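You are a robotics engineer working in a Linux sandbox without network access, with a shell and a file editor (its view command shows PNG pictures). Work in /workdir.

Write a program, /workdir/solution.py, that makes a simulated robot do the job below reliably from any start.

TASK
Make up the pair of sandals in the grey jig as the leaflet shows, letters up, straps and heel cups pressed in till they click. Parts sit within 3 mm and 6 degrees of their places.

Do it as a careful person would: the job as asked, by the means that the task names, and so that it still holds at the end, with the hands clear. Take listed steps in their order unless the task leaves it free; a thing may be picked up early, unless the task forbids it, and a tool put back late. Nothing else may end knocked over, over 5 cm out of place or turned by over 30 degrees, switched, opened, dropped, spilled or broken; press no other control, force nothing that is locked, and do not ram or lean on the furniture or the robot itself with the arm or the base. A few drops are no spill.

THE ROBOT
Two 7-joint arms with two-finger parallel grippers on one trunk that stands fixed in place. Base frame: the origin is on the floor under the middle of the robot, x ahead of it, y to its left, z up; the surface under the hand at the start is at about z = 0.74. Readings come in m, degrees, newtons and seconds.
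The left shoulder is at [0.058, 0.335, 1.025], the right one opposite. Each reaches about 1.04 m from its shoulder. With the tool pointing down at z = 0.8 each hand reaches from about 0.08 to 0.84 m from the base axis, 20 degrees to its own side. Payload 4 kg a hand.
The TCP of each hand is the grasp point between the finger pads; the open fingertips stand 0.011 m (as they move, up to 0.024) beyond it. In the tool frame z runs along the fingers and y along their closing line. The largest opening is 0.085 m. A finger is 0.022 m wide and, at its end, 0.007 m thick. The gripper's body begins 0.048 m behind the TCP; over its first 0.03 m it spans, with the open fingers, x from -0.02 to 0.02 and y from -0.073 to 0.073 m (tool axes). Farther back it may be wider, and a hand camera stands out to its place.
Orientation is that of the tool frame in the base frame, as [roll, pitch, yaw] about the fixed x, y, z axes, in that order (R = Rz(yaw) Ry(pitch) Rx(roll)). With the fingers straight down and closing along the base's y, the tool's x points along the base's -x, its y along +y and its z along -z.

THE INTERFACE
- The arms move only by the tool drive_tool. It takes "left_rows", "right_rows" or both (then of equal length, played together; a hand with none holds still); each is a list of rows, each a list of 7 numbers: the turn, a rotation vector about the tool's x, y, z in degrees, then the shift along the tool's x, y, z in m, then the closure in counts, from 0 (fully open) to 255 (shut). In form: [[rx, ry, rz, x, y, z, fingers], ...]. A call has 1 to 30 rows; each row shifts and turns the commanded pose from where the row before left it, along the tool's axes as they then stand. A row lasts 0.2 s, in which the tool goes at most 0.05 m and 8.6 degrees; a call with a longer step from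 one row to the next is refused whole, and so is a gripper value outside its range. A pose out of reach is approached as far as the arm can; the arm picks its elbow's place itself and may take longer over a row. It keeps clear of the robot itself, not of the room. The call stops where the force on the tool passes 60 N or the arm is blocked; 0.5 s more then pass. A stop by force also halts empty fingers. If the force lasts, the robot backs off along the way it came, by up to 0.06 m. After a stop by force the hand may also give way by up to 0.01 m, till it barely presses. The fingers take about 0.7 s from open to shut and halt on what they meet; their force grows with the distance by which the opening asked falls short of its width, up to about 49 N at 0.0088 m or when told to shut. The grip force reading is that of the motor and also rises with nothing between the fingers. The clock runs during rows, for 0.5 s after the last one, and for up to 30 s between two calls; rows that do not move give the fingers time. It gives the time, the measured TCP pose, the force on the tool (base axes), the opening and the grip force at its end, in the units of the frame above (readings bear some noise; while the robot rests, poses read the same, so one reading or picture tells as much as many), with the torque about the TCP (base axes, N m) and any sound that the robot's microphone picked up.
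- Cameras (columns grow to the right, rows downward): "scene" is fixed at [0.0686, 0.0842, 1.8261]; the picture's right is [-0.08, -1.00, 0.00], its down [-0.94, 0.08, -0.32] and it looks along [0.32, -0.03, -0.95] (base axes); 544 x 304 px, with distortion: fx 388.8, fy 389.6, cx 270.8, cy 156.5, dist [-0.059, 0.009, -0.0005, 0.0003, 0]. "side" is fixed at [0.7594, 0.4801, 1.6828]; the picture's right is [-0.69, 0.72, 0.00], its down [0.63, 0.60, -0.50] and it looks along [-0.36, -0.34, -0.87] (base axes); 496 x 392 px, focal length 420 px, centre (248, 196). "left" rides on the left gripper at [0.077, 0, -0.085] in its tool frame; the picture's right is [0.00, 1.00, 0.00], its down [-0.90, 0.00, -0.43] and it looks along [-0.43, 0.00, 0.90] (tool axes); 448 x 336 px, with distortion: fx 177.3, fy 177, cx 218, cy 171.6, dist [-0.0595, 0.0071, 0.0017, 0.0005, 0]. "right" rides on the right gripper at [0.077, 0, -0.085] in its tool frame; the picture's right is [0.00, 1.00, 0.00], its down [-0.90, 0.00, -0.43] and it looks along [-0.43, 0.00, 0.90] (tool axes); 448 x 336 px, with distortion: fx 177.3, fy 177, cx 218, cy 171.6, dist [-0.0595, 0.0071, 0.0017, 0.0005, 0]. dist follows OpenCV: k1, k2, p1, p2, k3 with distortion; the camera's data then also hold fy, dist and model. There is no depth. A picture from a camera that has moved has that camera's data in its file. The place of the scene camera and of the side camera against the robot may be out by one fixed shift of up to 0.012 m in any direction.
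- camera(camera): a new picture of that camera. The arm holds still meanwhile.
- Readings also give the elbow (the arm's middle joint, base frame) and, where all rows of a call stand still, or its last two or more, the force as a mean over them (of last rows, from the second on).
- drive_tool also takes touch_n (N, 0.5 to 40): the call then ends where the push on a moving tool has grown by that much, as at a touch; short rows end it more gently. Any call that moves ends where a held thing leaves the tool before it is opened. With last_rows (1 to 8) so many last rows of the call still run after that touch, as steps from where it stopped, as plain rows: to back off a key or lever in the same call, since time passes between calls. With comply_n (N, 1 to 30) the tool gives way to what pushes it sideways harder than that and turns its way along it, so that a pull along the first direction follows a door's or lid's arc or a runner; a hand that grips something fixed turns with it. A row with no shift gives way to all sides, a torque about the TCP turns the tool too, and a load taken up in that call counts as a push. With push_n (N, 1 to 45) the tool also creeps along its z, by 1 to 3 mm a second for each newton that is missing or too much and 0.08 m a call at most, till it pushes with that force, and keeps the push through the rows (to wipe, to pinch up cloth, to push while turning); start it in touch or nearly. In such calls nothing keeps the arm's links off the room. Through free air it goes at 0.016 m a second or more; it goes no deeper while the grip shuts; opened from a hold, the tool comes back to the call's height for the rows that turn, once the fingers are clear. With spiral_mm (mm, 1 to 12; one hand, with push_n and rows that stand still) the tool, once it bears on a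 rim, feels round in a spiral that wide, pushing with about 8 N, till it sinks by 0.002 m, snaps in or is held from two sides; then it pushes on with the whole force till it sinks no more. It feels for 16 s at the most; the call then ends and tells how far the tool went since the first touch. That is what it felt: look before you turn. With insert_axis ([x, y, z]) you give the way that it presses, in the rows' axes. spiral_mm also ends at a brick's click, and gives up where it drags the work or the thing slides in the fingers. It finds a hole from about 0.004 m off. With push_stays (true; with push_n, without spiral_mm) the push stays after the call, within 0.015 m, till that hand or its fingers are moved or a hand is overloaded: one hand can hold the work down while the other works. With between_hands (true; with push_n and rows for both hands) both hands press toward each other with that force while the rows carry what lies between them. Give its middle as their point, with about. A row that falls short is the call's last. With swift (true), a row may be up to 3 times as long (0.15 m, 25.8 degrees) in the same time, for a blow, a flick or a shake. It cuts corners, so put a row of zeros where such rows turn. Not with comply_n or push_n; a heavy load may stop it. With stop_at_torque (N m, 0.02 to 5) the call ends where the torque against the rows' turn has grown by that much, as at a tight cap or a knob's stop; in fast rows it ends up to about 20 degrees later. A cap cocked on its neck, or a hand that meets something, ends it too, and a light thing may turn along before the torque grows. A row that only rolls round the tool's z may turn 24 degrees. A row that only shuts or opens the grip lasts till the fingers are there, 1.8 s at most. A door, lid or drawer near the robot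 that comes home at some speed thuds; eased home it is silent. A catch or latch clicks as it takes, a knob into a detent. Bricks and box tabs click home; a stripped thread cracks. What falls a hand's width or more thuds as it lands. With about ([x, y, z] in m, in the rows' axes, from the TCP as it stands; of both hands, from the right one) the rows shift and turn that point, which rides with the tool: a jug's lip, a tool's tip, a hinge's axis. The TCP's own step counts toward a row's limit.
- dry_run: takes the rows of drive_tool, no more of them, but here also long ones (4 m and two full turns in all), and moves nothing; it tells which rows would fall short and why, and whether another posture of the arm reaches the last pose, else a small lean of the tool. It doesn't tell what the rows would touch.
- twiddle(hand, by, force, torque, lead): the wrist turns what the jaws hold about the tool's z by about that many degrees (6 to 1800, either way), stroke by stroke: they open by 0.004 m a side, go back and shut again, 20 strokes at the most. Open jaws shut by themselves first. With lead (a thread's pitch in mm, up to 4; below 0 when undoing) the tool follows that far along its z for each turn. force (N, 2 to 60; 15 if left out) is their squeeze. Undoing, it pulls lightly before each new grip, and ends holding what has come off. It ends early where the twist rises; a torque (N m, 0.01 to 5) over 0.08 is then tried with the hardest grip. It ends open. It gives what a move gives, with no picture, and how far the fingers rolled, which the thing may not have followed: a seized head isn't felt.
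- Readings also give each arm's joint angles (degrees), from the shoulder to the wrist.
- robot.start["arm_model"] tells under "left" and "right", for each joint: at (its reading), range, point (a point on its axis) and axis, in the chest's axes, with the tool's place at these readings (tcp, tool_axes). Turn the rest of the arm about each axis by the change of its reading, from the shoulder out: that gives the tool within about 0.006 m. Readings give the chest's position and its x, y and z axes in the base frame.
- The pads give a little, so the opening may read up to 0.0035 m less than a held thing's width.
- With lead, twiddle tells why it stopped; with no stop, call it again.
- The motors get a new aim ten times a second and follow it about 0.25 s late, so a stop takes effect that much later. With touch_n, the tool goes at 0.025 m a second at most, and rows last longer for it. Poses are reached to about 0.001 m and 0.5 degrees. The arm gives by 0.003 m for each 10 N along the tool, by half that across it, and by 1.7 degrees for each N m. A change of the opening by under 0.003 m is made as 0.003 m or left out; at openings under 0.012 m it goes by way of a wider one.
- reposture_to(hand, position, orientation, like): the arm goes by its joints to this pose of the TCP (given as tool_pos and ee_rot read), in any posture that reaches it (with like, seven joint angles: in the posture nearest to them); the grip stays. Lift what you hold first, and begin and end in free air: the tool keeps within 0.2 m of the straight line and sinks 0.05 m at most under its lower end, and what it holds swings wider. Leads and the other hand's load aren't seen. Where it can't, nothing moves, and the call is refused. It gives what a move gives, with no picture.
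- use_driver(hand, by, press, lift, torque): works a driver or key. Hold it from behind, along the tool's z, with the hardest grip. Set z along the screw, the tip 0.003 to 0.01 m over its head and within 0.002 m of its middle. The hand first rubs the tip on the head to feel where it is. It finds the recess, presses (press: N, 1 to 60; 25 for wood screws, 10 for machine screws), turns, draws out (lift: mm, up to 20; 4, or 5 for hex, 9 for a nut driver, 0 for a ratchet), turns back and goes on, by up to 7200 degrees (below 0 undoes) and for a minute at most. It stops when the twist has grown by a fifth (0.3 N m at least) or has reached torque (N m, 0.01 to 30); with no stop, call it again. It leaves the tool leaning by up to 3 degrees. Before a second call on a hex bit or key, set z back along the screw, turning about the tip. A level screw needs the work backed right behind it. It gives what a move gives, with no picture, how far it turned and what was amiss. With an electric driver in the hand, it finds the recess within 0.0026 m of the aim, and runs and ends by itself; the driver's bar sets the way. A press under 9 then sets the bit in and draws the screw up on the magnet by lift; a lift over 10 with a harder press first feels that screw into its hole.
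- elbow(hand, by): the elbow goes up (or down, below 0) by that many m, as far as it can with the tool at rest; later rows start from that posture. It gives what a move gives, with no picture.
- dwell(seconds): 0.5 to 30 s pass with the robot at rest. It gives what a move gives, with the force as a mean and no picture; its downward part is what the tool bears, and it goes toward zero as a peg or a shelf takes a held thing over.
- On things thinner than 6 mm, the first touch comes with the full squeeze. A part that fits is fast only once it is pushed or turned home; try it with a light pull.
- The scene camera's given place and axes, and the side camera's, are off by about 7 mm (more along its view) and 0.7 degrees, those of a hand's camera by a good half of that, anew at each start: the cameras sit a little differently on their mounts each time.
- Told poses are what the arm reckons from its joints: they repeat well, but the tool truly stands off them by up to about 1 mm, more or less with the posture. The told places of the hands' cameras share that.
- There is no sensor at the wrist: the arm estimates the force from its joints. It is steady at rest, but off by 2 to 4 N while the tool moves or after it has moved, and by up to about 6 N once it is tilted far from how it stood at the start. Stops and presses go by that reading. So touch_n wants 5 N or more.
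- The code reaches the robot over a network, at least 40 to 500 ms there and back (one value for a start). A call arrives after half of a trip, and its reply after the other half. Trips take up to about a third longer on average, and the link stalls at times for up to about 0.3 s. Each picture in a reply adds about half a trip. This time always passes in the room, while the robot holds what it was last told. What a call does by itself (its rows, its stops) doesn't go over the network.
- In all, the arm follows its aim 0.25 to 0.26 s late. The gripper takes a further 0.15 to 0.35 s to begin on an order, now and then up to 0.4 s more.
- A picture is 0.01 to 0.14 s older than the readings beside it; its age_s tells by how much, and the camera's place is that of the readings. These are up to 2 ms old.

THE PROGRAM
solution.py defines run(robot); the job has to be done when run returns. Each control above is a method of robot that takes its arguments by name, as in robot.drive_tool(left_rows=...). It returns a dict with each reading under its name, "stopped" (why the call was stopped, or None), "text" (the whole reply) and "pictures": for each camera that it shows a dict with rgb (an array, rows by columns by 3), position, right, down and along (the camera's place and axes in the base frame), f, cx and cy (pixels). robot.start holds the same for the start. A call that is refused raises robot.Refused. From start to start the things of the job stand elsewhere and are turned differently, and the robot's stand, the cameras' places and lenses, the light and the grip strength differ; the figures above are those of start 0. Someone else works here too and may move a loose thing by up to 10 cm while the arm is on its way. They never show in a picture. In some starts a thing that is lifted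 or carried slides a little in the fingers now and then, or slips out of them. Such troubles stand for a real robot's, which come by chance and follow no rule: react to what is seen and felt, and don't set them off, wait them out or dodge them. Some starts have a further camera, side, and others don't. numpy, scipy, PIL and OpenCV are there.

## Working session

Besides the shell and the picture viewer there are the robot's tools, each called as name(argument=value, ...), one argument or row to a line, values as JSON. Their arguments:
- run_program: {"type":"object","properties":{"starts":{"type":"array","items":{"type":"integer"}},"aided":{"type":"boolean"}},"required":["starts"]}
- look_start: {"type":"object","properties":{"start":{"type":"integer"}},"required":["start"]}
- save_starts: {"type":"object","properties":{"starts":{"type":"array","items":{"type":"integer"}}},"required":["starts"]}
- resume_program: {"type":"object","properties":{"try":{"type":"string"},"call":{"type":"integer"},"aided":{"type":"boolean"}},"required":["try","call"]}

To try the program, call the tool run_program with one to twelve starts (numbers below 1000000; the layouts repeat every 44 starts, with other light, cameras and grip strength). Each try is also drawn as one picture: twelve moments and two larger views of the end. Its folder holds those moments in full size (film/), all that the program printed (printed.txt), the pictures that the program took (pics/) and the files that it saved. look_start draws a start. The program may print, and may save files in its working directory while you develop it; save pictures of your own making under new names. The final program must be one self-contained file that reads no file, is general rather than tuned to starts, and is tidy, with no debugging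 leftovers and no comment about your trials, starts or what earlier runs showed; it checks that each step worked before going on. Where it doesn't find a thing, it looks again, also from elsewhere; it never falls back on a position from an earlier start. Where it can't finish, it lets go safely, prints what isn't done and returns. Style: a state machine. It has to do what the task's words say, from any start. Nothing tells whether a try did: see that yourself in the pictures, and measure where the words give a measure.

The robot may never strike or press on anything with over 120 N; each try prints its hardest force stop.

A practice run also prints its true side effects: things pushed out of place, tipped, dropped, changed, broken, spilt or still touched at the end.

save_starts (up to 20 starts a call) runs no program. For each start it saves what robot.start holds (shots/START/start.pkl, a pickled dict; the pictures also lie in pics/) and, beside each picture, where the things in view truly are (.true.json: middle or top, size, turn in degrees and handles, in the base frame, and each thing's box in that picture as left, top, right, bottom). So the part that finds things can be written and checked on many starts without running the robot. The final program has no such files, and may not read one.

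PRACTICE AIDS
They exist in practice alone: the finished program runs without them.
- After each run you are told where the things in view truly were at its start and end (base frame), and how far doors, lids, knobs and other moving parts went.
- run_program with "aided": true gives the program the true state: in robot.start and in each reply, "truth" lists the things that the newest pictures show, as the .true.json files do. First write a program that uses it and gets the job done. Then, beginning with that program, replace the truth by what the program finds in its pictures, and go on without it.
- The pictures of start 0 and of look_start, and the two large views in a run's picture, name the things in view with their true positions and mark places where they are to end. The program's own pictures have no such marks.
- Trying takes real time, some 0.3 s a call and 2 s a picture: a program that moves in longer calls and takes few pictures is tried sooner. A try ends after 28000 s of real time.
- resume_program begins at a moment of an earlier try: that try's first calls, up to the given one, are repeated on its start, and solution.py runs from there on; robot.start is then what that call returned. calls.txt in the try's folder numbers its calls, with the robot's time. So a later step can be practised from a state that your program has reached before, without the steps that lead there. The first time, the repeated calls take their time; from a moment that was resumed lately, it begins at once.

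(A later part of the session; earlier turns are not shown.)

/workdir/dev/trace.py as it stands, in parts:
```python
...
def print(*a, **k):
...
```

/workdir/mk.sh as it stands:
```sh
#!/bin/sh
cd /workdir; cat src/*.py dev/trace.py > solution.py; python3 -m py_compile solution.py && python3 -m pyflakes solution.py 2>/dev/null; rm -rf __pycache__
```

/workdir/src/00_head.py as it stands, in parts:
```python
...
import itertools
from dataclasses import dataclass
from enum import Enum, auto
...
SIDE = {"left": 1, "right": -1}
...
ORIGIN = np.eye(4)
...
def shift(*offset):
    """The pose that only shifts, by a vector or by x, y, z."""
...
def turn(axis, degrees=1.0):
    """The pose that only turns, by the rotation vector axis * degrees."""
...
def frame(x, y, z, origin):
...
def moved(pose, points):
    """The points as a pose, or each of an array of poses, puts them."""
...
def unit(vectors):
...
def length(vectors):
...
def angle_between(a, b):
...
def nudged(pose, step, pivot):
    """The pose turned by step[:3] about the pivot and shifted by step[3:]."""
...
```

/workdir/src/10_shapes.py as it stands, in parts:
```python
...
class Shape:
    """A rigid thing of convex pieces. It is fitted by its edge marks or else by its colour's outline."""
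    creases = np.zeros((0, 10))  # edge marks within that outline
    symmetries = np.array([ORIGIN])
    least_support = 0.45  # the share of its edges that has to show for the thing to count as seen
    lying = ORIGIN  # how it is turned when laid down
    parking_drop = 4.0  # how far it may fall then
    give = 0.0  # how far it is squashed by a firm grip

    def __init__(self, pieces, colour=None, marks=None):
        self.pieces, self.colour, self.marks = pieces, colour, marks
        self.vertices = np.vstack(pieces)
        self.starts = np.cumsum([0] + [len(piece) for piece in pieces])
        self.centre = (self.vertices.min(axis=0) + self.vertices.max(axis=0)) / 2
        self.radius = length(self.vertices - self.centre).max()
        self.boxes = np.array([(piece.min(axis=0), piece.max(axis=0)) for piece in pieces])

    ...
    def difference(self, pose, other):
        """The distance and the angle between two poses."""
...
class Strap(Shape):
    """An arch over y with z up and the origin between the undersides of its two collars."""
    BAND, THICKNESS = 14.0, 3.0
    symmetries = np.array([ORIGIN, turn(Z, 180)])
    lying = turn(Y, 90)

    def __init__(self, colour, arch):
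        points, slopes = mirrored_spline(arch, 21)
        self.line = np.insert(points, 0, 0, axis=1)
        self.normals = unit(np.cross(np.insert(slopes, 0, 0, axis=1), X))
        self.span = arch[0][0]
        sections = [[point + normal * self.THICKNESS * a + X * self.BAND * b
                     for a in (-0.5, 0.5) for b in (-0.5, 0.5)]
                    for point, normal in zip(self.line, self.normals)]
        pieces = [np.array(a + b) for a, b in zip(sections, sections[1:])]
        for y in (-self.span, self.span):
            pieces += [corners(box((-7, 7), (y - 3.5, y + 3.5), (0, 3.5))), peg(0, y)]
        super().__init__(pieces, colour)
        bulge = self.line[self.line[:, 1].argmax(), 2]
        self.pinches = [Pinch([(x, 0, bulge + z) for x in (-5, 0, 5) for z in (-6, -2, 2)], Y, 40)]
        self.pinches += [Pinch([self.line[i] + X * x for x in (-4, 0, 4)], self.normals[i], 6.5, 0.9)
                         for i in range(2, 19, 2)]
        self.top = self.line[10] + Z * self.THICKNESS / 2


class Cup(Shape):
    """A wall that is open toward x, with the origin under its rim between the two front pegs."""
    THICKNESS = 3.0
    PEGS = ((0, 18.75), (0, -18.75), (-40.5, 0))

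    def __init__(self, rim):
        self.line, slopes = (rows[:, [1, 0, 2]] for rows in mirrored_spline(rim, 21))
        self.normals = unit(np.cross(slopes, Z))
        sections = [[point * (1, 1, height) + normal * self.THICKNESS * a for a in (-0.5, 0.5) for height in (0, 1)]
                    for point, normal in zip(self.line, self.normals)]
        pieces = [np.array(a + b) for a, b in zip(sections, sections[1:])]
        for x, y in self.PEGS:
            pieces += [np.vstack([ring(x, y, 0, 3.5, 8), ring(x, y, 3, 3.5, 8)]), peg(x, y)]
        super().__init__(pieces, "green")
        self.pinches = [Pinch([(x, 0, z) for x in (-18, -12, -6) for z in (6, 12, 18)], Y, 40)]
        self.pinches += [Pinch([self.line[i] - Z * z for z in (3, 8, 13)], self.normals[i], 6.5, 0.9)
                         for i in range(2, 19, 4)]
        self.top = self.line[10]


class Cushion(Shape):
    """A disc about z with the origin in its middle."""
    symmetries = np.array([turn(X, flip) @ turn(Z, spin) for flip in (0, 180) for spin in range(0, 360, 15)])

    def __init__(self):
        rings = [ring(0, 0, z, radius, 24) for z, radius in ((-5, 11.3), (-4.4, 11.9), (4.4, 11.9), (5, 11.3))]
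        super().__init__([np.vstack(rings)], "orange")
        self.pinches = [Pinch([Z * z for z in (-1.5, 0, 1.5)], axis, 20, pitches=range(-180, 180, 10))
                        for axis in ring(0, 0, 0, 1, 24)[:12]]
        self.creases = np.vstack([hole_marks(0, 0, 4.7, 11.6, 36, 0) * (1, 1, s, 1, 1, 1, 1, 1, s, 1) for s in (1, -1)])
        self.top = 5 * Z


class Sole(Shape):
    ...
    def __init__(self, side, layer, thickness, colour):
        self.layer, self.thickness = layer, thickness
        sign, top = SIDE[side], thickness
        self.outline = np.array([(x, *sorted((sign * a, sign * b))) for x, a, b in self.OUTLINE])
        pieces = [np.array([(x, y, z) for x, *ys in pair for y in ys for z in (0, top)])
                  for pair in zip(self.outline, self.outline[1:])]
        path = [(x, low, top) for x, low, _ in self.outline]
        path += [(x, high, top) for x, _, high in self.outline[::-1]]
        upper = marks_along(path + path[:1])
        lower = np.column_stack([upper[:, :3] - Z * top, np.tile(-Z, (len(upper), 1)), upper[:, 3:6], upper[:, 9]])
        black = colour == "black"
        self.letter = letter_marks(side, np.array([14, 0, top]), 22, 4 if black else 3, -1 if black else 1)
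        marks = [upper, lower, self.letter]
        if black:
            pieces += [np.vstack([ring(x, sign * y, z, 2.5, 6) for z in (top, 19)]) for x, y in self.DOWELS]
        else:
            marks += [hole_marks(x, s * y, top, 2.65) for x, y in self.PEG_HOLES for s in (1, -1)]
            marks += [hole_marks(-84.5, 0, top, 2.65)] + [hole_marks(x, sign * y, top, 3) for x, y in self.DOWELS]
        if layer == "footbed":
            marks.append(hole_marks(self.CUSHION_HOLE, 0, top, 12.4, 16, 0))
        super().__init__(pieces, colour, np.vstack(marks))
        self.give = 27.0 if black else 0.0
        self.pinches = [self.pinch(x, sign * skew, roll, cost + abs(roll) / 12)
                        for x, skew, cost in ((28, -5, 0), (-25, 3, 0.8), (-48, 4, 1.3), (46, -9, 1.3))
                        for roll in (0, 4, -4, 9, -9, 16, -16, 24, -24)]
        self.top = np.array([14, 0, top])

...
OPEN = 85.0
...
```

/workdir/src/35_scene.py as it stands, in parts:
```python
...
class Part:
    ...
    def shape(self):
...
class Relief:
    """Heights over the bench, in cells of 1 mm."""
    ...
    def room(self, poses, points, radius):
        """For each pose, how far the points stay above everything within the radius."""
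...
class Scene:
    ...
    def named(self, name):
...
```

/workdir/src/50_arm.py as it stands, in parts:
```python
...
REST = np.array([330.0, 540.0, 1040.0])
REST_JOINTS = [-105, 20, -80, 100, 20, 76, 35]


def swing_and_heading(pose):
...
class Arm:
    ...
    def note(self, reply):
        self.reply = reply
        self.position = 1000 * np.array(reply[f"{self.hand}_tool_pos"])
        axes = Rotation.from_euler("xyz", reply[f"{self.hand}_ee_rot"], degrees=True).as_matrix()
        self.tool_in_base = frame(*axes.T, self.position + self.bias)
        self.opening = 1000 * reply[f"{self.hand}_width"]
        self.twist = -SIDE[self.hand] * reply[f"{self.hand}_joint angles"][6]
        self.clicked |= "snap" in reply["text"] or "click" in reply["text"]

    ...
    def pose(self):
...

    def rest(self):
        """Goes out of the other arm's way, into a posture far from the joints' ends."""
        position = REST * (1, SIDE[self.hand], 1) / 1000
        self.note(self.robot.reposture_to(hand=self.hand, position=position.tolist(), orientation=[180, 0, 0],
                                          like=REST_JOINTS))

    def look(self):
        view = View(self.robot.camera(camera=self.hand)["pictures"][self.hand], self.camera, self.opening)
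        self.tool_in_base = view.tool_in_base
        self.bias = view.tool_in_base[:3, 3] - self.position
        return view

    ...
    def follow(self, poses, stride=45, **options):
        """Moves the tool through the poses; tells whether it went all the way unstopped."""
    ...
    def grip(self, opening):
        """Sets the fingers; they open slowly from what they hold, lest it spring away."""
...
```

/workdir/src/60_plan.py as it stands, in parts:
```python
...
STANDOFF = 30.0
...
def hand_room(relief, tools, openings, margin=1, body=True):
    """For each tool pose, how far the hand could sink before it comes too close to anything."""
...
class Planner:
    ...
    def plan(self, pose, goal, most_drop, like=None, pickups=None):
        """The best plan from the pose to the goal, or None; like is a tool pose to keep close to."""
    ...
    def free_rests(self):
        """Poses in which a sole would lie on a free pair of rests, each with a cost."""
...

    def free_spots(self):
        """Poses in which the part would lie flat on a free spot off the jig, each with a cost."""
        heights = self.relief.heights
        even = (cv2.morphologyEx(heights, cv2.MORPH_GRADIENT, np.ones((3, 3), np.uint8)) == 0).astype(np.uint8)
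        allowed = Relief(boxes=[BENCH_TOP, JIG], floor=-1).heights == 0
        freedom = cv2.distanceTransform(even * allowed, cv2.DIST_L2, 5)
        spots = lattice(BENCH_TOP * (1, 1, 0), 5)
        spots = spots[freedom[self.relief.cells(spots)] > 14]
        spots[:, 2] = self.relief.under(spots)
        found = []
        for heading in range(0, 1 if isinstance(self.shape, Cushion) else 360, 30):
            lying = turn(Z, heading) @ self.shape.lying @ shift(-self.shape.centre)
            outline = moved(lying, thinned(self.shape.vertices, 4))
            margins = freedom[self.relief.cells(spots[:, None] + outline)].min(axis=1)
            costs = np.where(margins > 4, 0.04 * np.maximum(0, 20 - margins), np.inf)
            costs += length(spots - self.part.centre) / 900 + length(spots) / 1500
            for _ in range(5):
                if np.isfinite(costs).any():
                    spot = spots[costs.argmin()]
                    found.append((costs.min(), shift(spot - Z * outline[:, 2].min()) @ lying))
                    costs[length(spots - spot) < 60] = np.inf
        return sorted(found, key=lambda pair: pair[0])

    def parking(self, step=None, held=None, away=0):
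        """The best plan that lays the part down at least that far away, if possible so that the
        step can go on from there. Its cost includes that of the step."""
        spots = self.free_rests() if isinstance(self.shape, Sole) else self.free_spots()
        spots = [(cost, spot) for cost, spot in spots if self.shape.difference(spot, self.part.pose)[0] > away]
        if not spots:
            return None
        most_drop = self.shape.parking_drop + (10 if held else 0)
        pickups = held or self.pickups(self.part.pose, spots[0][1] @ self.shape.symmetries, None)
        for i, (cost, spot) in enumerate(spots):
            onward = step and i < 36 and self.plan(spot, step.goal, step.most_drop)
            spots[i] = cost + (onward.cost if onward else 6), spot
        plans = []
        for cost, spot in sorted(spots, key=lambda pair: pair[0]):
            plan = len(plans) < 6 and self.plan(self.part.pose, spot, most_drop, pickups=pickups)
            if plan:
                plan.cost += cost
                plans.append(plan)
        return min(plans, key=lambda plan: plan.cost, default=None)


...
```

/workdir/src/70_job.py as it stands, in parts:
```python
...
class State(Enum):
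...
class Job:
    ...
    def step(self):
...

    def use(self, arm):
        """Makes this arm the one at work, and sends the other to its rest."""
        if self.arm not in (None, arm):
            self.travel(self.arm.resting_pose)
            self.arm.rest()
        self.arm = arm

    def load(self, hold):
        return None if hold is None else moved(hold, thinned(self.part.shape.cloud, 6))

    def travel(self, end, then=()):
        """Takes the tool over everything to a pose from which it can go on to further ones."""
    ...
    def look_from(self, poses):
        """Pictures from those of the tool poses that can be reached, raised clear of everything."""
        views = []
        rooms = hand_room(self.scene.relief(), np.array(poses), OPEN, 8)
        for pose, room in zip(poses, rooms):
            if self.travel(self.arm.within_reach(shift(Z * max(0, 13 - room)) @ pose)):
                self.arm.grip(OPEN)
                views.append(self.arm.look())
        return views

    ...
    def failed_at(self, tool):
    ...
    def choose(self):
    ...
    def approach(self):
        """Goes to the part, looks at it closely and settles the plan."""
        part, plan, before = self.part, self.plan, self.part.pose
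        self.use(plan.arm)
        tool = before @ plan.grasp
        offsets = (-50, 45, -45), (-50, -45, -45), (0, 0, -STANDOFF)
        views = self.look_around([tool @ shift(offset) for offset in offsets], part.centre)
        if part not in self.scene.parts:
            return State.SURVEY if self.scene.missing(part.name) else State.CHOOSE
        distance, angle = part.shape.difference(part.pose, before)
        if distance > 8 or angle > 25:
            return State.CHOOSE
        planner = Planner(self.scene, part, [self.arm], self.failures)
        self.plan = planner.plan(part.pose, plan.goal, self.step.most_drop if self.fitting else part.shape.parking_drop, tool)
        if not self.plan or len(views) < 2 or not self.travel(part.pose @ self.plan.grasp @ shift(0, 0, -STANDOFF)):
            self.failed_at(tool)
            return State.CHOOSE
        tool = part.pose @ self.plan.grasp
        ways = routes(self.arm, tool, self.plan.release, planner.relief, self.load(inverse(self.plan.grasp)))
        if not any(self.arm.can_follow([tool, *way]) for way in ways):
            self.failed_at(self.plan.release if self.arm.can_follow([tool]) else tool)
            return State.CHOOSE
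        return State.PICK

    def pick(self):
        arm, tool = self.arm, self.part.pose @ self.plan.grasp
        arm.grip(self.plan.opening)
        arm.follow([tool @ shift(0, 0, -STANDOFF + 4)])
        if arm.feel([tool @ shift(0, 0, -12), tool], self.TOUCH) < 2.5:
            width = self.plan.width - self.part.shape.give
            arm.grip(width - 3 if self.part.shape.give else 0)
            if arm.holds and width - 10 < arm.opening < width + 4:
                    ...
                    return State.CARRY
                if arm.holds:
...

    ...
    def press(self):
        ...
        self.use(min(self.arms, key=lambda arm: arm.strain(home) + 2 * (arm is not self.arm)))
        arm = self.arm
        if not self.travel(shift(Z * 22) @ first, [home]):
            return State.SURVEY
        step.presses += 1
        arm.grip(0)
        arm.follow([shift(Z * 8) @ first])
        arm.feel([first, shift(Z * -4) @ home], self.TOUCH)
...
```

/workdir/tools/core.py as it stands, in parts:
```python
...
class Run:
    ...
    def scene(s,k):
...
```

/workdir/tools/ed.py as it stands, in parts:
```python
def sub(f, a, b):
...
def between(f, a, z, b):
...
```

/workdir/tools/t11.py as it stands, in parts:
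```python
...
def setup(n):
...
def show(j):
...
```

```bash
cd /workdir; cat src/30_find.py src/35_scene.py; cat tools/core.py tools/h3.py tools/_h4.py tools/ed.py tools/P tools/L tools/S; ls; ls runs 2>/dev/null | tail -30
```

```text
# ---------------------------------------------------------------- finding things

class TopView:
    """The pictures laid onto a level plane, each spot from the one that sees it most steeply."""

    def __init__(self, views, limits, height, pitch):
        self.corner, self.pitch = np.r_[limits[0, :2], height], pitch
        cells = np.indices(((limits[1] - limits[0])[:2] / pitch).astype(int)).transpose(1, 2, 0)
        points = self.corner + np.insert(cells * pitch, 2, 0, axis=-1)
        self.rgb, steepest = np.zeros(points.shape, np.float32), np.zeros(points.shape[:2])
        for view in views:
            pixels = view.project(points).astype(np.float32)
            steep = unit(view.eye - points)[..., 2] * cv2.remap(view.past_hand, pixels, None, cv2.INTER_NEAREST)
            better = steep > np.maximum(steepest, 0.4)
            self.rgb[better], steepest[better] = view.sample(pixels)[better], steep[better]
        self.seen = steepest > 0

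    def matches(self, patches, headings, count):
        """The poses at which patches, each a colour with convex pieces, stand out best."""
        half = int(max(length(piece).max() for _, pieces in patches for piece in pieces) / self.pitch) + 4
        scores = np.zeros((len(headings), *self.seen.shape), np.float32)
        for colour, pieces in patches:
            like = np.where(self.seen, likeness(self.rgb, colour), 0.2).astype(np.float32)
            for score, heading in zip(scores, headings):
                inside = np.zeros((2 * half + 1,) * 2, np.float32)
                for piece in pieces:
                    cells = np.round(moved(turn(Z, heading), piece)[:, 1::-1] / self.pitch + half)
                    cv2.fillConvexPoly(inside, cv2.convexHull(cells.astype(np.int32)), 1)
                border = cv2.dilate(inside, np.ones((7, 7), np.uint8)) - inside
                score += cv2.filter2D(like, -1, inside / inside.sum() - border / border.sum(),
                                      borderType=cv2.BORDER_CONSTANT)
        best, poses = scores.max(axis=0), []
        while len(poses) < count and best.max() > 0.15:
            i, j = np.unravel_index(best.argmax(), best.shape)
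            poses.append(shift(self.corner + (i * self.pitch, j * self.pitch, 0))
                         @ turn(Z, headings[scores[:, i, j].argmax()]))
            cv2.circle(best, (int(j), int(i)), int(60 / self.pitch), 0, -1)
        return poses


def guess_bench(views):
    """Where the jig, the holders and the racks show together."""
    patches = [(colour, [corners(limits) for limits in boxes])
               for colour, boxes in (("grey", [JIG]), ("tan", HOLDERS), ("slate", RACKS))]
    top_view = TopView(views, box((-400, 400), (-750, 750), (0, 0)), 12, 5)
    poses = top_view.matches(patches, np.arange(-45, 46, 1.5), 1)
    return poses[0] @ shift(0, 0, -12) if poses else ORIGIN


def find_leaflet(views):
    """The box in which the leaflet stands; where its foot doesn't show, all that is behind the jig."""
    top_view = TopView(views, box((130, 240), (-440, 440), (0, 0)), 0, 2)
    paper = (likeness(top_view.rgb, "grey") + likeness(top_view.rgb, "white") > 0.5) & top_view.seen
    cells = np.argwhere(cv2.morphologyEx(paper.astype(np.uint8), cv2.MORPH_OPEN, np.ones((2, 40), np.uint8)))
    if not len(cells) or np.ptp(cells[:, 1]) < 150:
        return box((150, 450), (-400, 400), (0, LEAFLET_HEIGHT))
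    low, high = top_view.corner[:2] + top_view.pitch * np.array([cells.min(axis=0), cells.max(axis=0)])
    return box((low[0] - 4, 450), (low[1] - 40, high[1] + 40), (0, LEAFLET_HEIGHT))


def views_of(point, views, count=4):
    """The nearest views that show the point."""
    around = point + ring(0, 0, 0, 20, 6)
    showing = [view for view in views if view.sees(around).mean() > 0.8]
    return sorted(showing, key=lambda view: length(view.eye - point))[:count]


def blobs(view, colour):
    """The patches of a colour over the work area: their pixels, their places and their areas."""
    mask = view.mask(colour)
    count, labels = cv2.connectedComponents(cv2.dilate(mask, np.ones((3, 3), np.uint8)))
    pixels, labels = np.argwhere(mask)[:, ::-1], labels[mask > 0]
    for label in np.flatnonzero(np.bincount(labels, minlength=count) >= 12):
        own = pixels[labels == label]
        ray = view.rays((own.min(axis=0) + own.max(axis=0)) / 2)
        distance = (view.eye[2] - 18) / max(-ray[2], 0.1)
        place = view.eye + ray * distance
        if within(WORK_AREA, place):
            yield own, place, len(own) * (distance / view.focal[0]) ** 2 * (ray @ view.pose[:3, 2]) ** 3


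def guess_poses(shape, place, sightings, count=6):
    """Poses that bring the shape's body onto patches of pixels, each given with its view. From
    many starting turns, its points and the patches' rays are drawn to their nearest partners."""
    body = thinned(shape.cloud, shape.radius / 5.5) - shape.centre
    body = body[np.linspace(0, len(body) - 1, 70).astype(int)]
    turns = Rotation.random(160, random_state=0).as_matrix()
    centres = np.tile(place, (len(turns), 1))
    sightings = [(view, view.rays(pixels[np.linspace(0, len(pixels) - 1, 70).astype(int)]))
                 for view, pixels in sightings]
    for scale, stiffness in ((30, 1e6), (15, 300), (10, 30), (8, 30), (6, 30), (5, 30), (4, 30), (3, 30), (3, 30)):
        arms = body @ turns.transpose(0, 2, 1)
        normal, pull, costs = np.diag([stiffness] * 3 + [0.3] * 3), 0, 0
        for view, rays in sightings:
            closeness = unit(arms + centres[:, None] - view.eye) @ rays.T
            paired_arms = np.hstack([arms, np.take_along_axis(arms, closeness.argmax(axis=1)[..., None], axis=1)])
            paired_rays = np.hstack([rays[closeness.argmax(axis=2)], np.broadcast_to(rays, (len(turns), 70, 3))])
            offsets = paired_arms + centres[:, None] - view.eye
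            misses = length(np.cross(offsets, paired_rays))
            costs = costs + np.log1p((misses / scale) ** 2).mean(axis=1)
            across = unit(np.cross(paired_rays, view.pose[:3, 0]))
            for direction in (across, np.cross(paired_rays, across)):
                jacobian = np.concatenate([np.cross(paired_arms, direction), direction], axis=2)
                weighted = (jacobian / (1 + (misses[..., None] / scale) ** 2)).transpose(0, 2, 1)
                normal = normal + weighted @ jacobian
                pull = pull - weighted @ np.sum(offsets * direction, axis=2, keepdims=True)
        steps = 1.4 * np.linalg.solve(normal, pull)[..., 0]
        turns, centres = Rotation.from_rotvec(steps[:, :3]).as_matrix() @ turns, centres + steps[:, 3:]
    poses = []
    for index in np.argsort(costs):
        pose = frame(*turns[index].T, centres[index]) @ shift(-shape.centre)
        if len(poses) < count and all(shape.difference(pose, other)[1] > 20 for other in poses):
            poses.append(pose)
    return poses


# ---------------------------------------------------------------- what is where

@dataclass(eq=False)
class Part:
    name: str
    pose: np.ndarray
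    fitted: bool = False

    @property
    def shape(self):
        return SHAPES[self.name]

    @property
    def centre(self):
        return moved(self.pose, self.shape.centre)

    @property
    def cloud(self):
        return moved(self.pose, self.shape.cloud)


class Relief:
    """Heights over the bench, in cells of 1 mm."""
    CORNER, SIZE = np.array([-300, -800]), np.array([760, 1600])

    def __init__(self, parts=(), boxes=(), leaflet=None, floor=0.0):
        self.heights = np.full(self.SIZE, floor, np.float32)
        for limits in boxes:
            self.raise_to(limits, limits[1, 2])
        if leaflet is not None:
            slope = LEAFLET_SLOPE * (np.arange(self.SIZE[0]) + self.CORNER[0] - leaflet[0, 0])
            self.raise_to(leaflet, np.minimum(slope, LEAFLET_HEIGHT)[:, None])
        for part in parts:
            np.maximum.at(self.heights, self.cells(part.cloud), part.cloud[:, 2])
        self.spread = {}

    def cells(self, points):
        return tuple(np.clip(points[..., i] + (0.5 - self.CORNER[i]), 0, self.SIZE[i] - 1).astype(int) for i in (0, 1))

    def raise_to(self, limits, heights):
        area = tuple(slice(low, high + 1) for low, high in self.cells(limits))
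        self.heights[area] = np.maximum(self.heights[area], np.broadcast_to(heights, self.SIZE)[area])

    def under(self, points, radius=1):
        """The greatest height within the radius of each point."""
        if radius not in self.spread:
            kernel = length(np.indices((2 * radius + 1,) * 2).T - radius) < radius + 0.5
            self.spread[radius] = cv2.dilate(self.heights, kernel.astype(np.uint8))
        return self.spread[radius][self.cells(points)]

    def room(self, poses, points, radius):
        """For each pose, how far the points stay above everything within the radius."""
        placed = moved(poses.astype(np.float32), points.astype(np.float32))
        return (placed[..., 2] - self.under(placed, radius)).min(axis=-1)


class Scene:
    """The parts whose places are known, and the leaflet."""

    def __init__(self):
        self.parts, self.leaflet = [], find_leaflet([])

    def named(self, name):
        return [part for part in self.parts if part.name == name]

    def loose(self, but=None):
        return [part for part in self.parts if not part.fitted and part is not but]

    def missing(self, name):
        return (1 if isinstance(SHAPES[name], Sole) else 2) - len(self.named(name))

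    def relief(self, *but):
        return Relief([part for part in self.parts if part not in but], [*FIXTURES, *NEIGHBOURS], self.leaflet)

    def screens(self, point, but=None):
        """What may hide something at the point."""
        near = [(part.pose, part.shape.boxes) for part in self.parts
                if part is not but and length(part.centre - point) < part.shape.radius + 70]
        return [(pose, boxes + [[0.7], [-0.7]]) for pose, boxes in [(ORIGIN, FIXTURES), *near]]

    def best_fit(self, shape, guesses, views, but=None):
        """The best pose that the guesses lead to, and the share of its edges that is seen, less a
        penalty where it would stick in the fixtures."""
        best, fixtures = (None, 0), Relief(boxes=FIXTURES)
        for guess in guesses:
            place = moved(guess, shape.centre)
            showing = views_of(place, views)
            if showing:
                pose, edges = fit(shape, guess, showing, self.screens(place, but))
                sunk = -fixtures.room(pose, shape.body, 0)
                best = max(best, (pose, edges.support() - np.interp(sunk, (2.5, 6), (0, 0.1))), key=lambda b: b[1])
        return best

    def refit(self, part, views):
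        """Follows a part that has stayed about where it was; tells whether it has."""
        guesses = [part.pose]
        if isinstance(part.shape, Cushion):
            guesses += [shift(part.centre) @ turn(axis, 55) for axis in (Z, *ring(0, 0, 0, 1, 5))]
        pose, support = self.best_fit(part.shape, guesses, views, part)
        if support > part.shape.least_support:
            part.pose = pose
        return support > part.shape.least_support

    def coloured_things(self, shape, views):
        """Yields the best fit of the shape to each patch of its colour that no known part explains."""
        patches = [(view, *blob) for view in views for blob in blobs(view, shape.colour)
                   if not within(self.leaflet, blob[1])]
        tried = [part.centre for part in self.parts if part.shape is shape]
        for view, _, place, area in sorted(patches, key=lambda patch: length(patch[0].eye - patch[2])):
            if 100 < area < 3.5 * shape.radius ** 2 and all(length(place - other) > shape.radius for other in tried):
                tried.append(place)
                sightings = []
                for other in views_of(place, views):
                    near = [pixels for seer, pixels, spot, _ in patches
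                            if seer is other and length(spot - place) < shape.radius + 10]
                    sightings += [(other, np.vstack(near))] if near else []
                if len(sightings) > 1:
                    yield self.best_fit(shape, guess_poses(shape, place, sightings), views)

    def soles(self, shape, views):
        """Yields the best fit of a sole to each of the places that look most like it."""
        top_view = TopView(views, WORK_AREA, 24, 3)
        for guess in top_view.matches([(shape.colour, shape.pieces)], np.arange(0, 360, 6), 4):
            yield self.best_fit(shape, [guess @ shift(0, 0, -4) @ turn(X, roll) for roll in (0, 20, -20)], views)

    def search(self, name, views):
        """Adds the parts of that name which show in the views, as far as any are missing."""
        shape = SHAPES[name]
        if self.missing(name):
            fits = (self.soles if isinstance(shape, Sole) else self.coloured_things)(shape, views)
            for pose, support in sorted(fits, key=lambda result: -result[1]):
                if support > shape.least_support and self.missing(name):
                    found = Part(name, pose)
                    if all(length(found.centre - part.centre) > shape.radius * 0.8 for part in self.named(name)):
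                        self.parts.append(found)

    def update(self, parts, views):
        """Finds these parts afresh in the views, and any others that are missing."""
        for part in parts:
            if not self.refit(part, views):
                self.parts.remove(part)
        for name in reversed(SHAPES):
            self.search(name, views)


import glob, pickle, sys, time
from u import *
exec(compile(''.join(open(f).read() for f in sorted(glob.glob('/workdir/src/*.py'))),'solution','exec'))
np.set_printoptions(suppress=True,linewidth=200,precision=2)
def truebench(n):
    o=[t['centre'] for t in truth(n%44) if 'outsole' in t['name']]; c=np.mean(o,0)*1000; return shift(c[0]-50,c[1],740)
def draw(view,items,zoom=3,crop=None,screens=()):
    im=up(view.raw,zoom).copy(); allp=[]
    for shape,pose in items:
        e=view.edges(shape,pose,2,screens,on_hand=len(shape.pieces)==2)
        px=(view.project(e.points)+.5)*zoom-.5; allp.append(px)
        for p,g in zip(px,e.gaps): cv2.circle(im,(int(round(p[0])),int(round(p[1]))),1 if zoom>2 else 0,(0,255,255) if abs(g)<1.2 else (255,0,255),-1)
    if crop:
        c=(view.project(moved(items[0][1],items[0][0].centre))*zoom); im=cv2.getRectSubPix(im,(crop,crop),(float(round(c[0]))+.5,float(round(c[1]))+.5))
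    return im[::-1,::-1]
SURV={int(f.split('start')[1].split('/')[0]):f for f in glob.glob('/workdir/runs/009*/pics.pkl')+glob.glob('/workdir/runs/010*/pics.pkl')}
def survey(n,fresh=False):
    cams={h:Camera() for h in HANDS}; P=pickle.load(open(SURV[n],'rb')); V=[View(p,cams[h],o) for h,p,o in P]; f=f'/workdir/dev/cal{n}.pkl'
    if os.path.exists(f) and not fresh:
        for h,d in pickle.load(open(f,'rb')).items(): cams[h].__dict__.update(d)
    else:
        for h,c in cams.items():
            c.bench=truebench(n)@shift(5,-5,0)@turn(Z,1); vs=[v for v in V if v.camera is c]; t=time.time(); s=calibrate(c,vs); e=inverse(CAMERA_MOUNT)@c.mount
            print(n,h,round(s,2),(c.bench-truebench(n))[:3,3],rotation_vector(c.bench)[2].round(2),'mount',rotation_vector(e),e[:3,3],c.gains,round(time.time()-t,1))
        pickle.dump({h:c.__dict__ for h,c in cams.items()},open(f,'wb'))
    return V,cams
def truths(n): return [(t['name'],moved(inverse(truebench(n)),1000*np.array(t['centre'])),t['yaw'],t['tilt']) for t in truth(n%44)]
class Run:
    def __init__(s,tag):
        s.dir=sorted(glob.glob(f'/workdir/runs/*{tag}'))[-1]; s.n=int(s.dir.split('start')[1])
        s.pics,s.ev,cd=pickle.load(open(s.dir+'/dump.pkl','rb')); s.cams={h:Camera() for h in HANDS}
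        for h in HANDS: s.cams[h].__dict__.update(cd[h])
    def view(s,i): h,p,o,_=s.pics[i]; return View(p,s.cams[h],o)
    def at(s,call): return max(i for i,e in enumerate(s.ev) if e[1]<call)
    def views(s,k): return [s.view(i) for i in range(s.ev[k][2],s.ev[k+1][2] if k+1<len(s.ev) else len(s.pics))]
    def scene(s,k):
        S=Scene(); S.parts=[Part(*p) for p in s.ev[k][3]]; return S
    def truth(s,i,key):
        T=s.pics[i][3]; T=T if isinstance(T,list) else sum(T.values(),[]); b=inverse(s.cams[s.pics[i][0]].bench)
        return [(moved(b,1000*np.array(t['centre'])),t['yaw'],t['tilt']) for t in T if key in t['name']]
def crop(view,point,size=100,zoom=3):
    c=view.project(np.array(point,float)); im=cv2.getRectSubPix(view.raw,(size,size),(float(round(c[0]))+.5,float(round(c[1]))+.5)); return up(im,zoom)[::-1,::-1].copy()
from core import *
import multiprocessing as mp
# in-hand fit: false slides, and recovery of made-up slides. reference = hold at pick where the truth says it stayed
def tilt(p): return angle_between(p[:3,2],Z)
F='/workdir/dev/holds.pkl'
if not os.path.exists(F):
    C=[]
    for d in sorted(glob.glob('/workdir/runs/014_*')+glob.glob('/workdir/runs/024_*')):
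        r=Run(os.path.basename(d)); n=0
        for e in r.ev:
            if e[0]=='pick': n=0
            if e[0]!='hold': continue
            name,before,_=e[3][0]; s=SHAPES[name]; v=r.view(e[2]); n+=1
            if n==1: ref=before
            c=moved(v.tool@ref,s.centre); T=r.truth(e[2],name.split()[-1] if 'strap' not in name else name)
            if not T or n!=2: continue
            T=min(T,key=lambda t:length(t[0]-c)); f=(lambda a:min(a,180-a)) if name=='cushion' else (lambda a:a)
            if length(T[0]-c)<3.2 and abs(f(tilt(v.tool@ref))-f(T[2]))<3.5: C.append((os.path.basename(d),e[1],name,ref,v))
    pickle.dump(C,open(F,'wb'))
C=pickle.load(open(F,'rb'))
def one(i):
    tag,call,name,ref,v=C[i]; s=SHAPES[name]; g=np.random.default_rng(i); c=moved(ref,s.centre)*(1,0,1) if not isinstance(s,Sole) else Z*15; out=[]
    lead=(0,0,s.vertices[:,2].min())
    for k in range(3):
        a=g.uniform(0,6.28); d=g.uniform(2,8)*np.array([np.cos(a),0,np.sin(a)])
        h=FIT(s,ref if k==0 else nudged(ref,np.r_[0,g.uniform(-10,10)*(0.5 if isinstance(s,Sole) else 1),0,d],c),v)
        o=inverse(ref)@s.twin(h,ref); out.append((length(moved(o,lead)[:2]),tilt(o)))
    return out
def test(f,label):
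    global FIT; FIT=f
    with mp.Pool() as p: R=np.array(p.map(one,range(len(C))))
    N=np.array([c[2].split()[-1][-4:] for c in C]); print(label)
    for k in sorted(set(N)):
        r=R[N==k]; bad=(r[...,0]>1.8)|(r[...,1]>7); print('  %s n%d still: bad %d rms %.2f | slid: bad %d/%d med %.2f'%(k,len(r),bad[:,0].sum(),np.sqrt((r[:,0,0]**2).mean()),bad[:,1:].sum(),2*len(r),np.median(r[:,1:,0])))
    return R
if __name__=='__main__': test(fit_hold,'now')
from h3 import *
def mk(oc,margin,within,pen):
    def f(shape, hold, view):
        squash = inverse(hold) @ np.diag([1, view.opening / (view.opening + shape.give), 1, 1]) @ hold
        c=moved(hold,shape.centre) if not isinstance(shape,Sole) else Z*15
        slides = [ORIGIN] + [nudged(ORIGIN,np.array([0,pitch,0,x,0,z]),c) for x in (-5, 5) for z in (-5, 5) for pitch in (-8, 8)]
        pose, edges = fit(shape, view.tool @ hold @ squash, [view], (), FINE, HELD, view.tool, oc)
        best = edges.support(within) + margin
        for slide in slides:
            if best < 0.85:
                other, edges = fit(shape, view.tool @ slide @ hold @ squash, [view], (), COARSE[1:] + FINE, np.array([20,.3,20,.5,10,.5]), view.tool, oc)
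                d,a=shape.difference(other@inverse(squash),view.tool@hold)
                sc=edges.support(within)-pen*(d/10+a/15)
                if sc > best: pose, best = other, sc
        return inverse(view.tool) @ pose @ inverse(squash)
    return f
def sub(f, a, b):
    p='/workdir/'+(f if '/' in f else 'src/'+f); s=open(p).read()
    assert s.count(a)==1, (f, s.count(a), a[:70])
    open(p,'w').write(s.replace(a,b))
def between(f, a, z, b):
    p='/workdir/'+(f if '/' in f else 'src/'+f); s=open(p).read()
    assert s.count(a)==1, (f, s.count(a), a[:70])
    i=s.index(a); j=s.index(z,i+1) if z else len(s)
    open(p,'w').write(s[:i]+b+s[j:])
#!/bin/bash
# run python from stdin with core loaded
cd /workdir/tools; export OMP_NUM_THREADS=1 OPENBLAS_NUM_THREADS=1; f=_tmp$$.py; (echo "from core import *"; cat) > $f; python3 $f "$@"; rm -f $f
#!/bin/bash
# usage: L run [from-call] [to-call] [-s]  (log without pictures; -s: states only)
f=$(ls -d /workdir/runs/*$1 | tail -1)/log.txt
awk -v a=${2:-0} -v b=${3:-99999} -v s=$4 '/^     #/{n=substr($1,2)+0; if(s=="-s" && $0 !~ /dry:|REFUSED|heard|left the|blocked|passed/) next} n>=a && n<=b' $f | grep -v ' pic [0-9]' | sed -E "s/(left|right) joints allow.*\]//; s/ +/ /g; s/\[ /[/g; s/ of the (l|r)[a-z]* sandal/ \1/; s/'touch_n': /T/; s/'push_n': /P/; s/stopped in row//; s/\((left|right) hand\)://" | cut -c1-${W:-200}
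#!/bin/bash
# S run 'pattern of step' [lines] [-s]: log from the first CHOOSE of that step
/workdir/tools/L $1 0 99999 $4 | awk -v p="$2" 'index($0,"CHOOSE [" p){f=1} f' | grep -v "^CARRY\|^ALIGN\|^LOWER\|^APPROACH" | sed -E 's/^(PICK|RELEASE|PRESS|LAY_ASIDE|SET_DOWN) .*/\1/; s/ j7 -?[0-9]+//; s/the commanded pose.*//' | head -${3:-40}
dev
mk.sh
pics
runs
shots
solution.py
src
start0
tools
v
014_start0
014_start1
014_start12
014_start23
014_start28
014_start39
014_start4
014_start43
015_start28
016_start28
017_start28
018_start4
019_start4
020_start4
021_start12
022_start12
023_start12
024_start12
024_start14
024_start15
024_start17
024_start2
024_start22
024_start24
024_start27
024_start28
024_start32
024_start39
024_start43
025_start15
```

```bash
cd /workdir; git status 2>/dev/null | head -3; grep -n "tangled\|lyings\|retire" src/*.py | head; for r in 024_start39 024_start12; do awk '/^PICK/{n=$0; k=0} /^     #/{k++; if(n!="" && $0 ~ / g[1-9][0-9] /){ match($0,/ w[0-9.]+ g[0-9]+/); print substr(n,1,28), substr($0,RSTART,RLENGTH), pl; n=""}} /  plan/{match($0,/w[0-9]+\+[0-9]+/); pl=substr($0,RSTART,RLENGTH)}' runs/$r/log.txt; done; cat tools/t11.py
```

```text
PICK [outsole of the left sa  w0.0 g34 w68+12
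PICK [outsole of the right s  w0.0 g35 w68+12
PICK [midsole of the left sa  w68.4 g43 w68+12
PICK [midsole of the right s  w68.4 g42 w68+12
PICK [footbed of the left sa  w68.4 g43 w68+12
PICK [footbed of the right s  w68.4 g42 w68+12
PICK [cushion of the left sa  w22.1 g43 w24+12
PICK [cushion of the right s  w22.3 g43 w24+12
PICK [red strap of the left   w55.9 g42 w56+12
PICK [red strap of the right  w55.9 g42 w56+12
PICK [yellow strap of the le  w54.0 g43 w54+12
PICK [yellow strap of the ri  w54.0 g42 w54+12
PICK [blue strap of the left  w46.4 g43 w46+12
PICK [blue strap of the righ  w46.4 g43 w46+12
PICK [heel cup of the left s  w42.8 g41 w44+12
PICK [heel cup of the right   w42.8 g42 w44+12
PICK [outsole of the left sa  w0.0 g35 w68+12
PICK [outsole of the right s  w40.7 g10 w68+12
PICK [midsole of the left sa  w55.9 g42 w56+12
PICK [midsole of the left sa  w68.3 g41 w68+12
PICK [midsole of the right s  w68.3 g42 w68+12
PICK [footbed of the left sa  w68.3 g43 w68+12
PICK [footbed of the right s  w55.2 g42 w55+12
PICK [cushion of the left sa  w22.3 g42 w24+12
PICK [cushion of the right s  w22.3 g42 w24+12
PICK [red strap of the left   w55.9 g43 w56+12
PICK [red strap of the right  w55.9 g42 w56+12
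PICK [yellow strap of the le  w54.1 g43 w54+12
PICK [yellow strap of the ri  w54.1 g43 w54+12
PICK [blue strap of the left  w46.5 g43 w46+12
PICK [blue strap of the righ  w46.5 g42 w46+12
PICK [heel cup of the left s  w42.8 g41 w44+12
PICK [heel cup of the right   w42.8 g42 w44+12
from core import *
class R: pass
def setup(n):
    r=R(); r.start=st(n); j=Job(r); V,c=survey(n)
    for a in j.arms: a.camera=c[a.hand]
    j.scene.parts=[Part(*a) for a in pickle.load(open(f'/workdir/dev/parts{n}.pkl','rb'))]; j.scene.leaflet=find_leaflet(V); return j
def show(j):
    p=j.plan; a=j.part.pose@p.grasp; f=lambda a:'%d/%d'%(length(swing_and_heading(a)[0]),swing_and_heading(a)[1])
    return '%s %s %s c%.1f w%.0f+%.0f d%.1f %s>%s'%('FIT' if j.fitting else 'PARK%s'%p.goal[:2,3].round(),j.part.name[:6],p.arm.hand[0],p.cost,p.width,p.opening-p.width,p.drop,f(a),f(p.release))
if __name__=='__main__':
  for n in [int(a) for a in sys.argv[1:]]:
    j=setup(n); print('==',n,j.scene.leaflet[:,:2].ravel())
    while True:
        t=time.time(); s=j.choose()
        if s is State.APPROACH: print('  ',show(j),'%.0fs'%(time.time()-t)); j.part.pose=j.plan.goal
        elif s is State.PRESS: j.part.fitted=True; j.step.part=j.part
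        else: print('  ',s,j.step); break
```

```bash
cd /workdir; cp -r src dev/src_bak1; cd tools; python3 - <<'EOF'
from ed import *
# shapes
sub('10_shapes.py','''    lying = ORIGIN  # how it is turned when laid down
''','''    lyings = ((ORIGIN,),)  # how it is turned when laid down; later groups are makeshifts
''')
sub('10_shapes.py','''    give = 0.0  # how far it is squashed by a firm grip
''','''    give = 0.0  # how far it is squashed in the grip
    squeeze = 9.0  # how much farther the fingers are told to close
''')
sub('10_shapes.py','''    lying = turn(Y, 90)
''','''    lyings = ((turn(Y, 90),), (turn(Y, 50), turn(Y, 130)), (turn(X, 40) @ turn(Y, 90), turn(X, -40) @ turn(Y, 90)))
''')
sub('10_shapes.py','''    PEGS = ((0, 18.75), (0, -18.75), (-40.5, 0))
''','''    PEGS = ((0, 18.75), (0, -18.75), (-40.5, 0))
    lyings = ((ORIGIN,), (turn(Y, 90), turn(Y, -90)), (turn(X, 90), turn(X, -90)))
''')
sub('10_shapes.py','''for spin in range(0, 360, 15)])

''','''for spin in range(0, 360, 15)])
    lyings = ((ORIGIN,), (turn(Y, 40),))
    give = 1.6

''')
sub('10_shapes.py','''        self.give = 27.0 if black else 0.0
''','''        if black:
            self.give, self.squeeze = 27.0, 3.0
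''')
# arm
between('50_arm.py','    def rest(self):','    def look(self):','''    def rest(self):
        """Goes out of the other arm's way into a posture far from the joints' ends, if need be by a detour."""
        for way in [[REST]] + [[detour, REST] for detour in DETOURS]:
            with suppress(self.robot.Refused):
                for position in np.array(way) * (1, SIDE[self.hand], 1) / 1000:
                    self.note(self.robot.reposture_to(hand=self.hand, position=position.tolist(),
                                                      orientation=[180, 0, 0], like=REST_JOINTS))
                return

''')
sub('50_arm.py','''REST_JOINTS = [-105, 20, -80, 100, 20, 76, 35]
''','''REST_JOINTS = [-105, 20, -80, 100, 20, 76, 35]
DETOURS = [(450, 450, 1180), (330, 540, 1200), (480, 330, 1200), (250, 650, 1150)]
''')
sub('50_arm.py','''        self.twist = -SIDE[self.hand] * reply[f"{self.hand}_joint angles"][6]
''','''        *_, bend, twist = reply[f"{self.hand}_joint angles"]
        self.twist, self.tangled = -SIDE[self.hand] * twist, bend < 0
''')
sub('00_head.py','from dataclasses','from contextlib import suppress\nfrom dataclasses')
# planner
sub('60_plan.py','''    def free_spots(self):
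        """Poses in which the part would lie flat on a free spot off the jig, each with a cost."""
''','''    def free_spots(self, lyings):
        """Poses in which the part would lie like this on a free spot off the jig, each with a cost."""
''')
sub('60_plan.py','''        found = []
        for heading in range(0, 1 if isinstance(self.shape, Cushion) else 360, 30):
            lying = turn(Z, heading) @ self.shape.lying @ shift(-self.shape.centre)
''','''        found, tried = [], []
        for heading, lying in itertools.product(range(0, 360, 30), lyings):
            lying = turn(Z, heading) @ lying @ shift(-self.shape.centre)
            if any(self.shape.difference(lying, other)[1] < 1 for other in tried):
                continue
            tried.append(lying)
''')
between('60_plan.py','    def parking(self','        spots = [(cost, spot) for cost','''    def parking(self, step=None, held=None, away=0):
        """The best plan that lays the part down at least that far away, if possible so that the
        step can go on from there. Its cost includes that of the step."""
        as_it_is = frame(*self.part.pose[:3, :3].T, 0 * Z)
        choices = ([self.free_rests()] if isinstance(self.shape, Sole)
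                   else map(self.free_spots, [*self.shape.lyings, [as_it_is]]))
        for rank, spots in enumerate(choices):
            if plan := self.best_parking(spots, step, held, away):
                plan.cost += 3 * rank
                return plan
        return None

    def best_parking(self, spots, step, held, away):
''')
sub('60_plan.py','''        pickups = held or self.pickups(self.part.pose, spots[0][1] @ self.shape.symmetries, None)
''','''        goals = np.vstack([spot @ self.shape.symmetries for _, spot in spots])
        pickups = held or self.pickups(self.part.pose, goals, None)
''')
# job
between('70_job.py','    def use(self, arm):','    def load(self','''    def use(self, arm):
        """Makes this arm the one at work. The other goes to its rest, as does one with a tangled wrist."""
        if self.arm and (self.arm is not arm or self.arm.tangled):
            if not any(self.travel(self.arm.resting_pose @ turn(Z, heading)) for heading in (0, 90, -90, 180)):
                self.arm.follow([shift(Z * max(0, 200 - self.arm.pose[2, 3])) @ self.arm.pose])
            self.arm.rest()
        self.arm = arm

''')
sub('70_job.py','''        views = []
        rooms = hand_room(self.scene.relief(), np.array(poses), OPEN, 8)
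''','''        self.use(self.arm)
        views, relief = [], self.scene.relief()
        rooms = np.min([hand_room(relief, np.array(poses), opening, 8) for opening in (0, OPEN / 2, OPEN)], axis=0)
''')
between('70_job.py','        self.plan = planner.plan(part.pose, plan.goal, self.step.most_drop if','        tool = part.pose @ self.plan.grasp\n','''        most_drop = self.step.most_drop if self.fitting else part.shape.parking_drop
        self.plan = len(views) > 1 and planner.plan(part.pose, plan.goal, most_drop, tool)
        if self.plan:
            self.arm.grip(self.plan.opening)
        if not self.plan or not self.travel(part.pose @ self.plan.grasp @ shift(0, 0, -STANDOFF)):
            self.failed_at(tool)
            return State.CHOOSE
''')
sub('70_job.py','''        arm.grip(self.plan.opening)
        arm.follow([tool @ shift(0, 0, -STANDOFF + 4)])
''','''        arm.follow([tool @ shift(0, 0, -STANDOFF + 4)])
''')
sub('70_job.py','arm.grip(width - 3 if self.part.shape.give else 0)','arm.grip(max(0, width - self.part.shape.squeeze))')
sub('70_job.py','''        arm = self.arm
        if not self.travel(shift(Z * 22) @ first, [home]):
            return State.SURVEY
        step.presses += 1
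        arm.grip(0)
''','''        arm = self.arm
        arm.grip(0)
        if not self.travel(shift(Z * 22) @ first, [home]):
            return State.SURVEY
        step.presses += 1
''')
EOF
cd ..; ./mk.sh; cat tools/u.py | head -40; ls dev | head -100 | tr '\n' ' '
```

```text
import pickle, json, numpy as np, cv2, glob, os
def st(n): return pickle.load(open(f'/workdir/shots/{n}/start.pkl','rb'))
def truth(n):
    out={}
    for f in sorted(glob.glob(f'/workdir/shots/{n}/pics/*.true.json')):
        for t in json.load(open(f))['things']:
            out[(t['name'],tuple(t['centre']))]=t
    return list(out.values())
def up(im,s): return cv2.resize(im,None,fx=s,fy=s,interpolation=cv2.INTER_CUBIC)
def save(name,rgb): cv2.imwrite('/workdir/v/'+name+'.png',rgb[...,::-1] if rgb.ndim==3 else rgb)
def grid(ims,nc):
    h=max(i.shape[0] for i in ims); w=max(i.shape[1] for i in ims)
    nr=(len(ims)+nc-1)//nc
    o=np.zeros((nr*h,nc*w,3),np.uint8)
    for k,i in enumerate(ims):
        if i.ndim==2: i=np.dstack([i]*3)
        o[k//nc*h:k//nc*h+i.shape[0],k%nc*w:k%nc*w+i.shape[1]]=i
    return o
def lab(im,t):
    im=np.ascontiguousarray(im).copy(); cv2.putText(im,str(t),(3,16),0,0.55,(0,0,0),3); cv2.putText(im,str(t),(3,16),0,0.55,(255,255,0),1); return im
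c6.pkl c7.pkl c8.pkl cal12.pkl cal14.pkl cal17.pkl cal2.pkl cal22.pkl cal28.pkl cal32.pkl cal39.pkl cal4.pkl cal40.pkl cal43.pkl cal6.pkl e1.py e2.py e3.py e4.py e5.py e6.py holds.pkl lib0.py lib1.py parts12.pkl parts14.pkl parts17.pkl parts2.pkl parts22.pkl parts28.pkl parts32.pkl parts39.pkl parts4.pkl parts40.pkl parts43.pkl parts6.pkl src_bak1 trace.py 
```

```bash
cd /workdir/tools; cat > t12.py <<'EOF'
from t11 import *
def com(s):
    V=[ConvexHull(p).volume for p in s.pieces]; return np.average([p.mean(0) for p in s.pieces],0,V)
def settle(s,pose,relief):
    c=com(s); P=s.vertices-c; d=-pose[2,:3].copy(); g=np.random.default_rng(0)
    for it in range(1500):
        D=unit(d+0.012*g.normal(size=(30,3))); h=(P@D.T).max(0)
        if h.min()<(P@d).max(): d=D[h.argmin()]
    w=pose[:3,:3]@d; q=nudged(pose,np.r_[unit(np.cross(w,-Z))*angle_between(w,-Z),0,0,0],moved(pose,c))
    return shift(-Z*relief.room(q,s.cloud,0))@q
def stable(s):
    out=[]; rel=Relief()
    for R in Rotation.random(60,random_state=1).as_matrix():
        q=settle(s,frame(*R.T,Z*50),rel); u=q[2,:3]*1; u[1]=abs(u[1])
        if isinstance(s,Strap): u[0]=abs(u[0])
        if isinstance(s,Cushion): u=np.array([length(u[:2]),0,abs(u[2])])
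        for o in out:
            if angle_between(o[0],u)<12: o[2]+=1; break
        else: out.append([u,q,1])
    return out
if __name__=='__main__':
  for name in sys.argv[1:]:
    s=SHAPES[name]
    for u,q,cnt in stable(s):
      for xy,hd in (((150,140),20),((-50,-300),200)):
        j=setup(39); k=[x.name for x in j.steps].index(name)
        for x in j.steps[:k]:
            p=[p for p in j.scene.named(x.name) if not p.fitted][0]; p.pose=x.goal; p.fitted=True; x.part=p
        a,b=j.scene.named(name); j.scene.parts.remove(b); a.pose=settle(s,shift(*xy,0)@turn(Z,hd)@q,j.scene.relief(a)); print(name,'up',u,cnt,xy,flush=True)
        for i in range(5):
            t=time.time(); st_=j.choose()
            if st_ is not State.APPROACH: print('   ',st_,'%.0fs'%(time.time()-t)); break
            print('   ',show(j),'%.0fs'%(time.time()-t),j.plan.goal[2,:3],flush=True)
            if j.fitting: break
            j.part.pose=settle(j.part.shape,j.plan.goal,j.scene.relief(j.part))
EOF
export OMP_NUM_THREADS=1 OPENBLAS_NUM_THREADS=1; (timeout 560 python3 t12.py "heel cup" > /tmp/a.txt 2>&1 &) ; timeout 560 python3 t12.py cushion "red strap" > /tmp/b.txt 2>&1; sleep 5; cat /tmp/a.txt /tmp/b.txt
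```

```text
heel cup up [-0.33  0.   -0.94] 12 (150, 140)
    PARK[ 41. 256.] heel c l c6.3 w44+12 d-0.0 40/-29>30/-90 19s [-1.  0.  0.]
    FIT heel c l c1.3 w44+12 d1.3 40/-89>49/180 0s [0. 0. 1.]
heel cup up [-0.33  0.   -0.94] 12 (-50, -300)
cushion up [0. 0. 1.] 40 (150, 140)
    FIT cushio l c1.0 w24+12 d7.7 19/-6>20/-44 1s [ 0.  0. -1.]
cushion up [0. 0. 1.] 40 (-50, -300)
    FIT cushio r c0.6 w24+12 d7.5 0/8>0/45 0s [ 0. -0. -1.]
cushion up [1. 0. 0.] 20 (150, 140)
    PARK[ 51. 282.] cushio r c4.2 w24+12 d2.6 30/152>59/90 2s [ 0. -0. -1.]
    FIT cushio l c0.4 w24+12 d7.5 0/-29>0/-59 0s [-0. -0. -1.]
cushion up [1. 0. 0.] 20 (-50, -300)
    PARK[-108. -187.] cushio r c4.9 w24+12 d-0.0 30/-27>20/30 12s [ 0.   -0.64 -0.77]
    FIT cushio r c0.6 w24+12 d7.5 0/44>0/60 1s [-0. -0. -1.]
red strap up [ 1.  0. -0.] 46 (150, 140)
    FIT red st l c3.0 w56+6 d4.2 45/-56>44/180 3s [0. 0. 1.]
red strap up [ 1.  0. -0.] 46 (-50, -300)
    PARK[  36. -239.] red st r c3.5 w56+12 d-0.0 4/123>5/89 2s [-1.  0.  0.]
    FIT red st r c2.5 w56+12 d6.7 49/89>40/180 0s [0. 0. 1.]
red strap up [ 0.    0.04 -1.  ] 13 (150, 140)
    PARK[ 48. 225.] red st l c5.5 w7+12 d2.0 31/-116>59/-113 2s [1. 0. 0.]
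    FIT red st l c2.5 w56+12 d6.7 49/59>40/-180 0s [0. 0. 1.]
red strap up [ 0.    0.04 -1.  ] 13 (-50, -300)
    PARK[  41. -333.] red st r c5.4 w8+12 d-0.0 36/-121>54/-96 1s [-1.  0.  0.]
    FIT red st r c2.5 w56+12 d6.7 49/89>40/180 0s [0. 0. 1.]
red strap up [0. 0. 1.] 1 (150, 140)
    FIT red st l c3.2 w56+6 d1.8 44/-50>44/0 1s [0. 0. 1.]
red strap up [0. 0. 1.] 1 (-50, -300)
    FIT red st r c0.5 w56+12 d3.4 0/-50>0/0 0s [0. 0. 1.]
```

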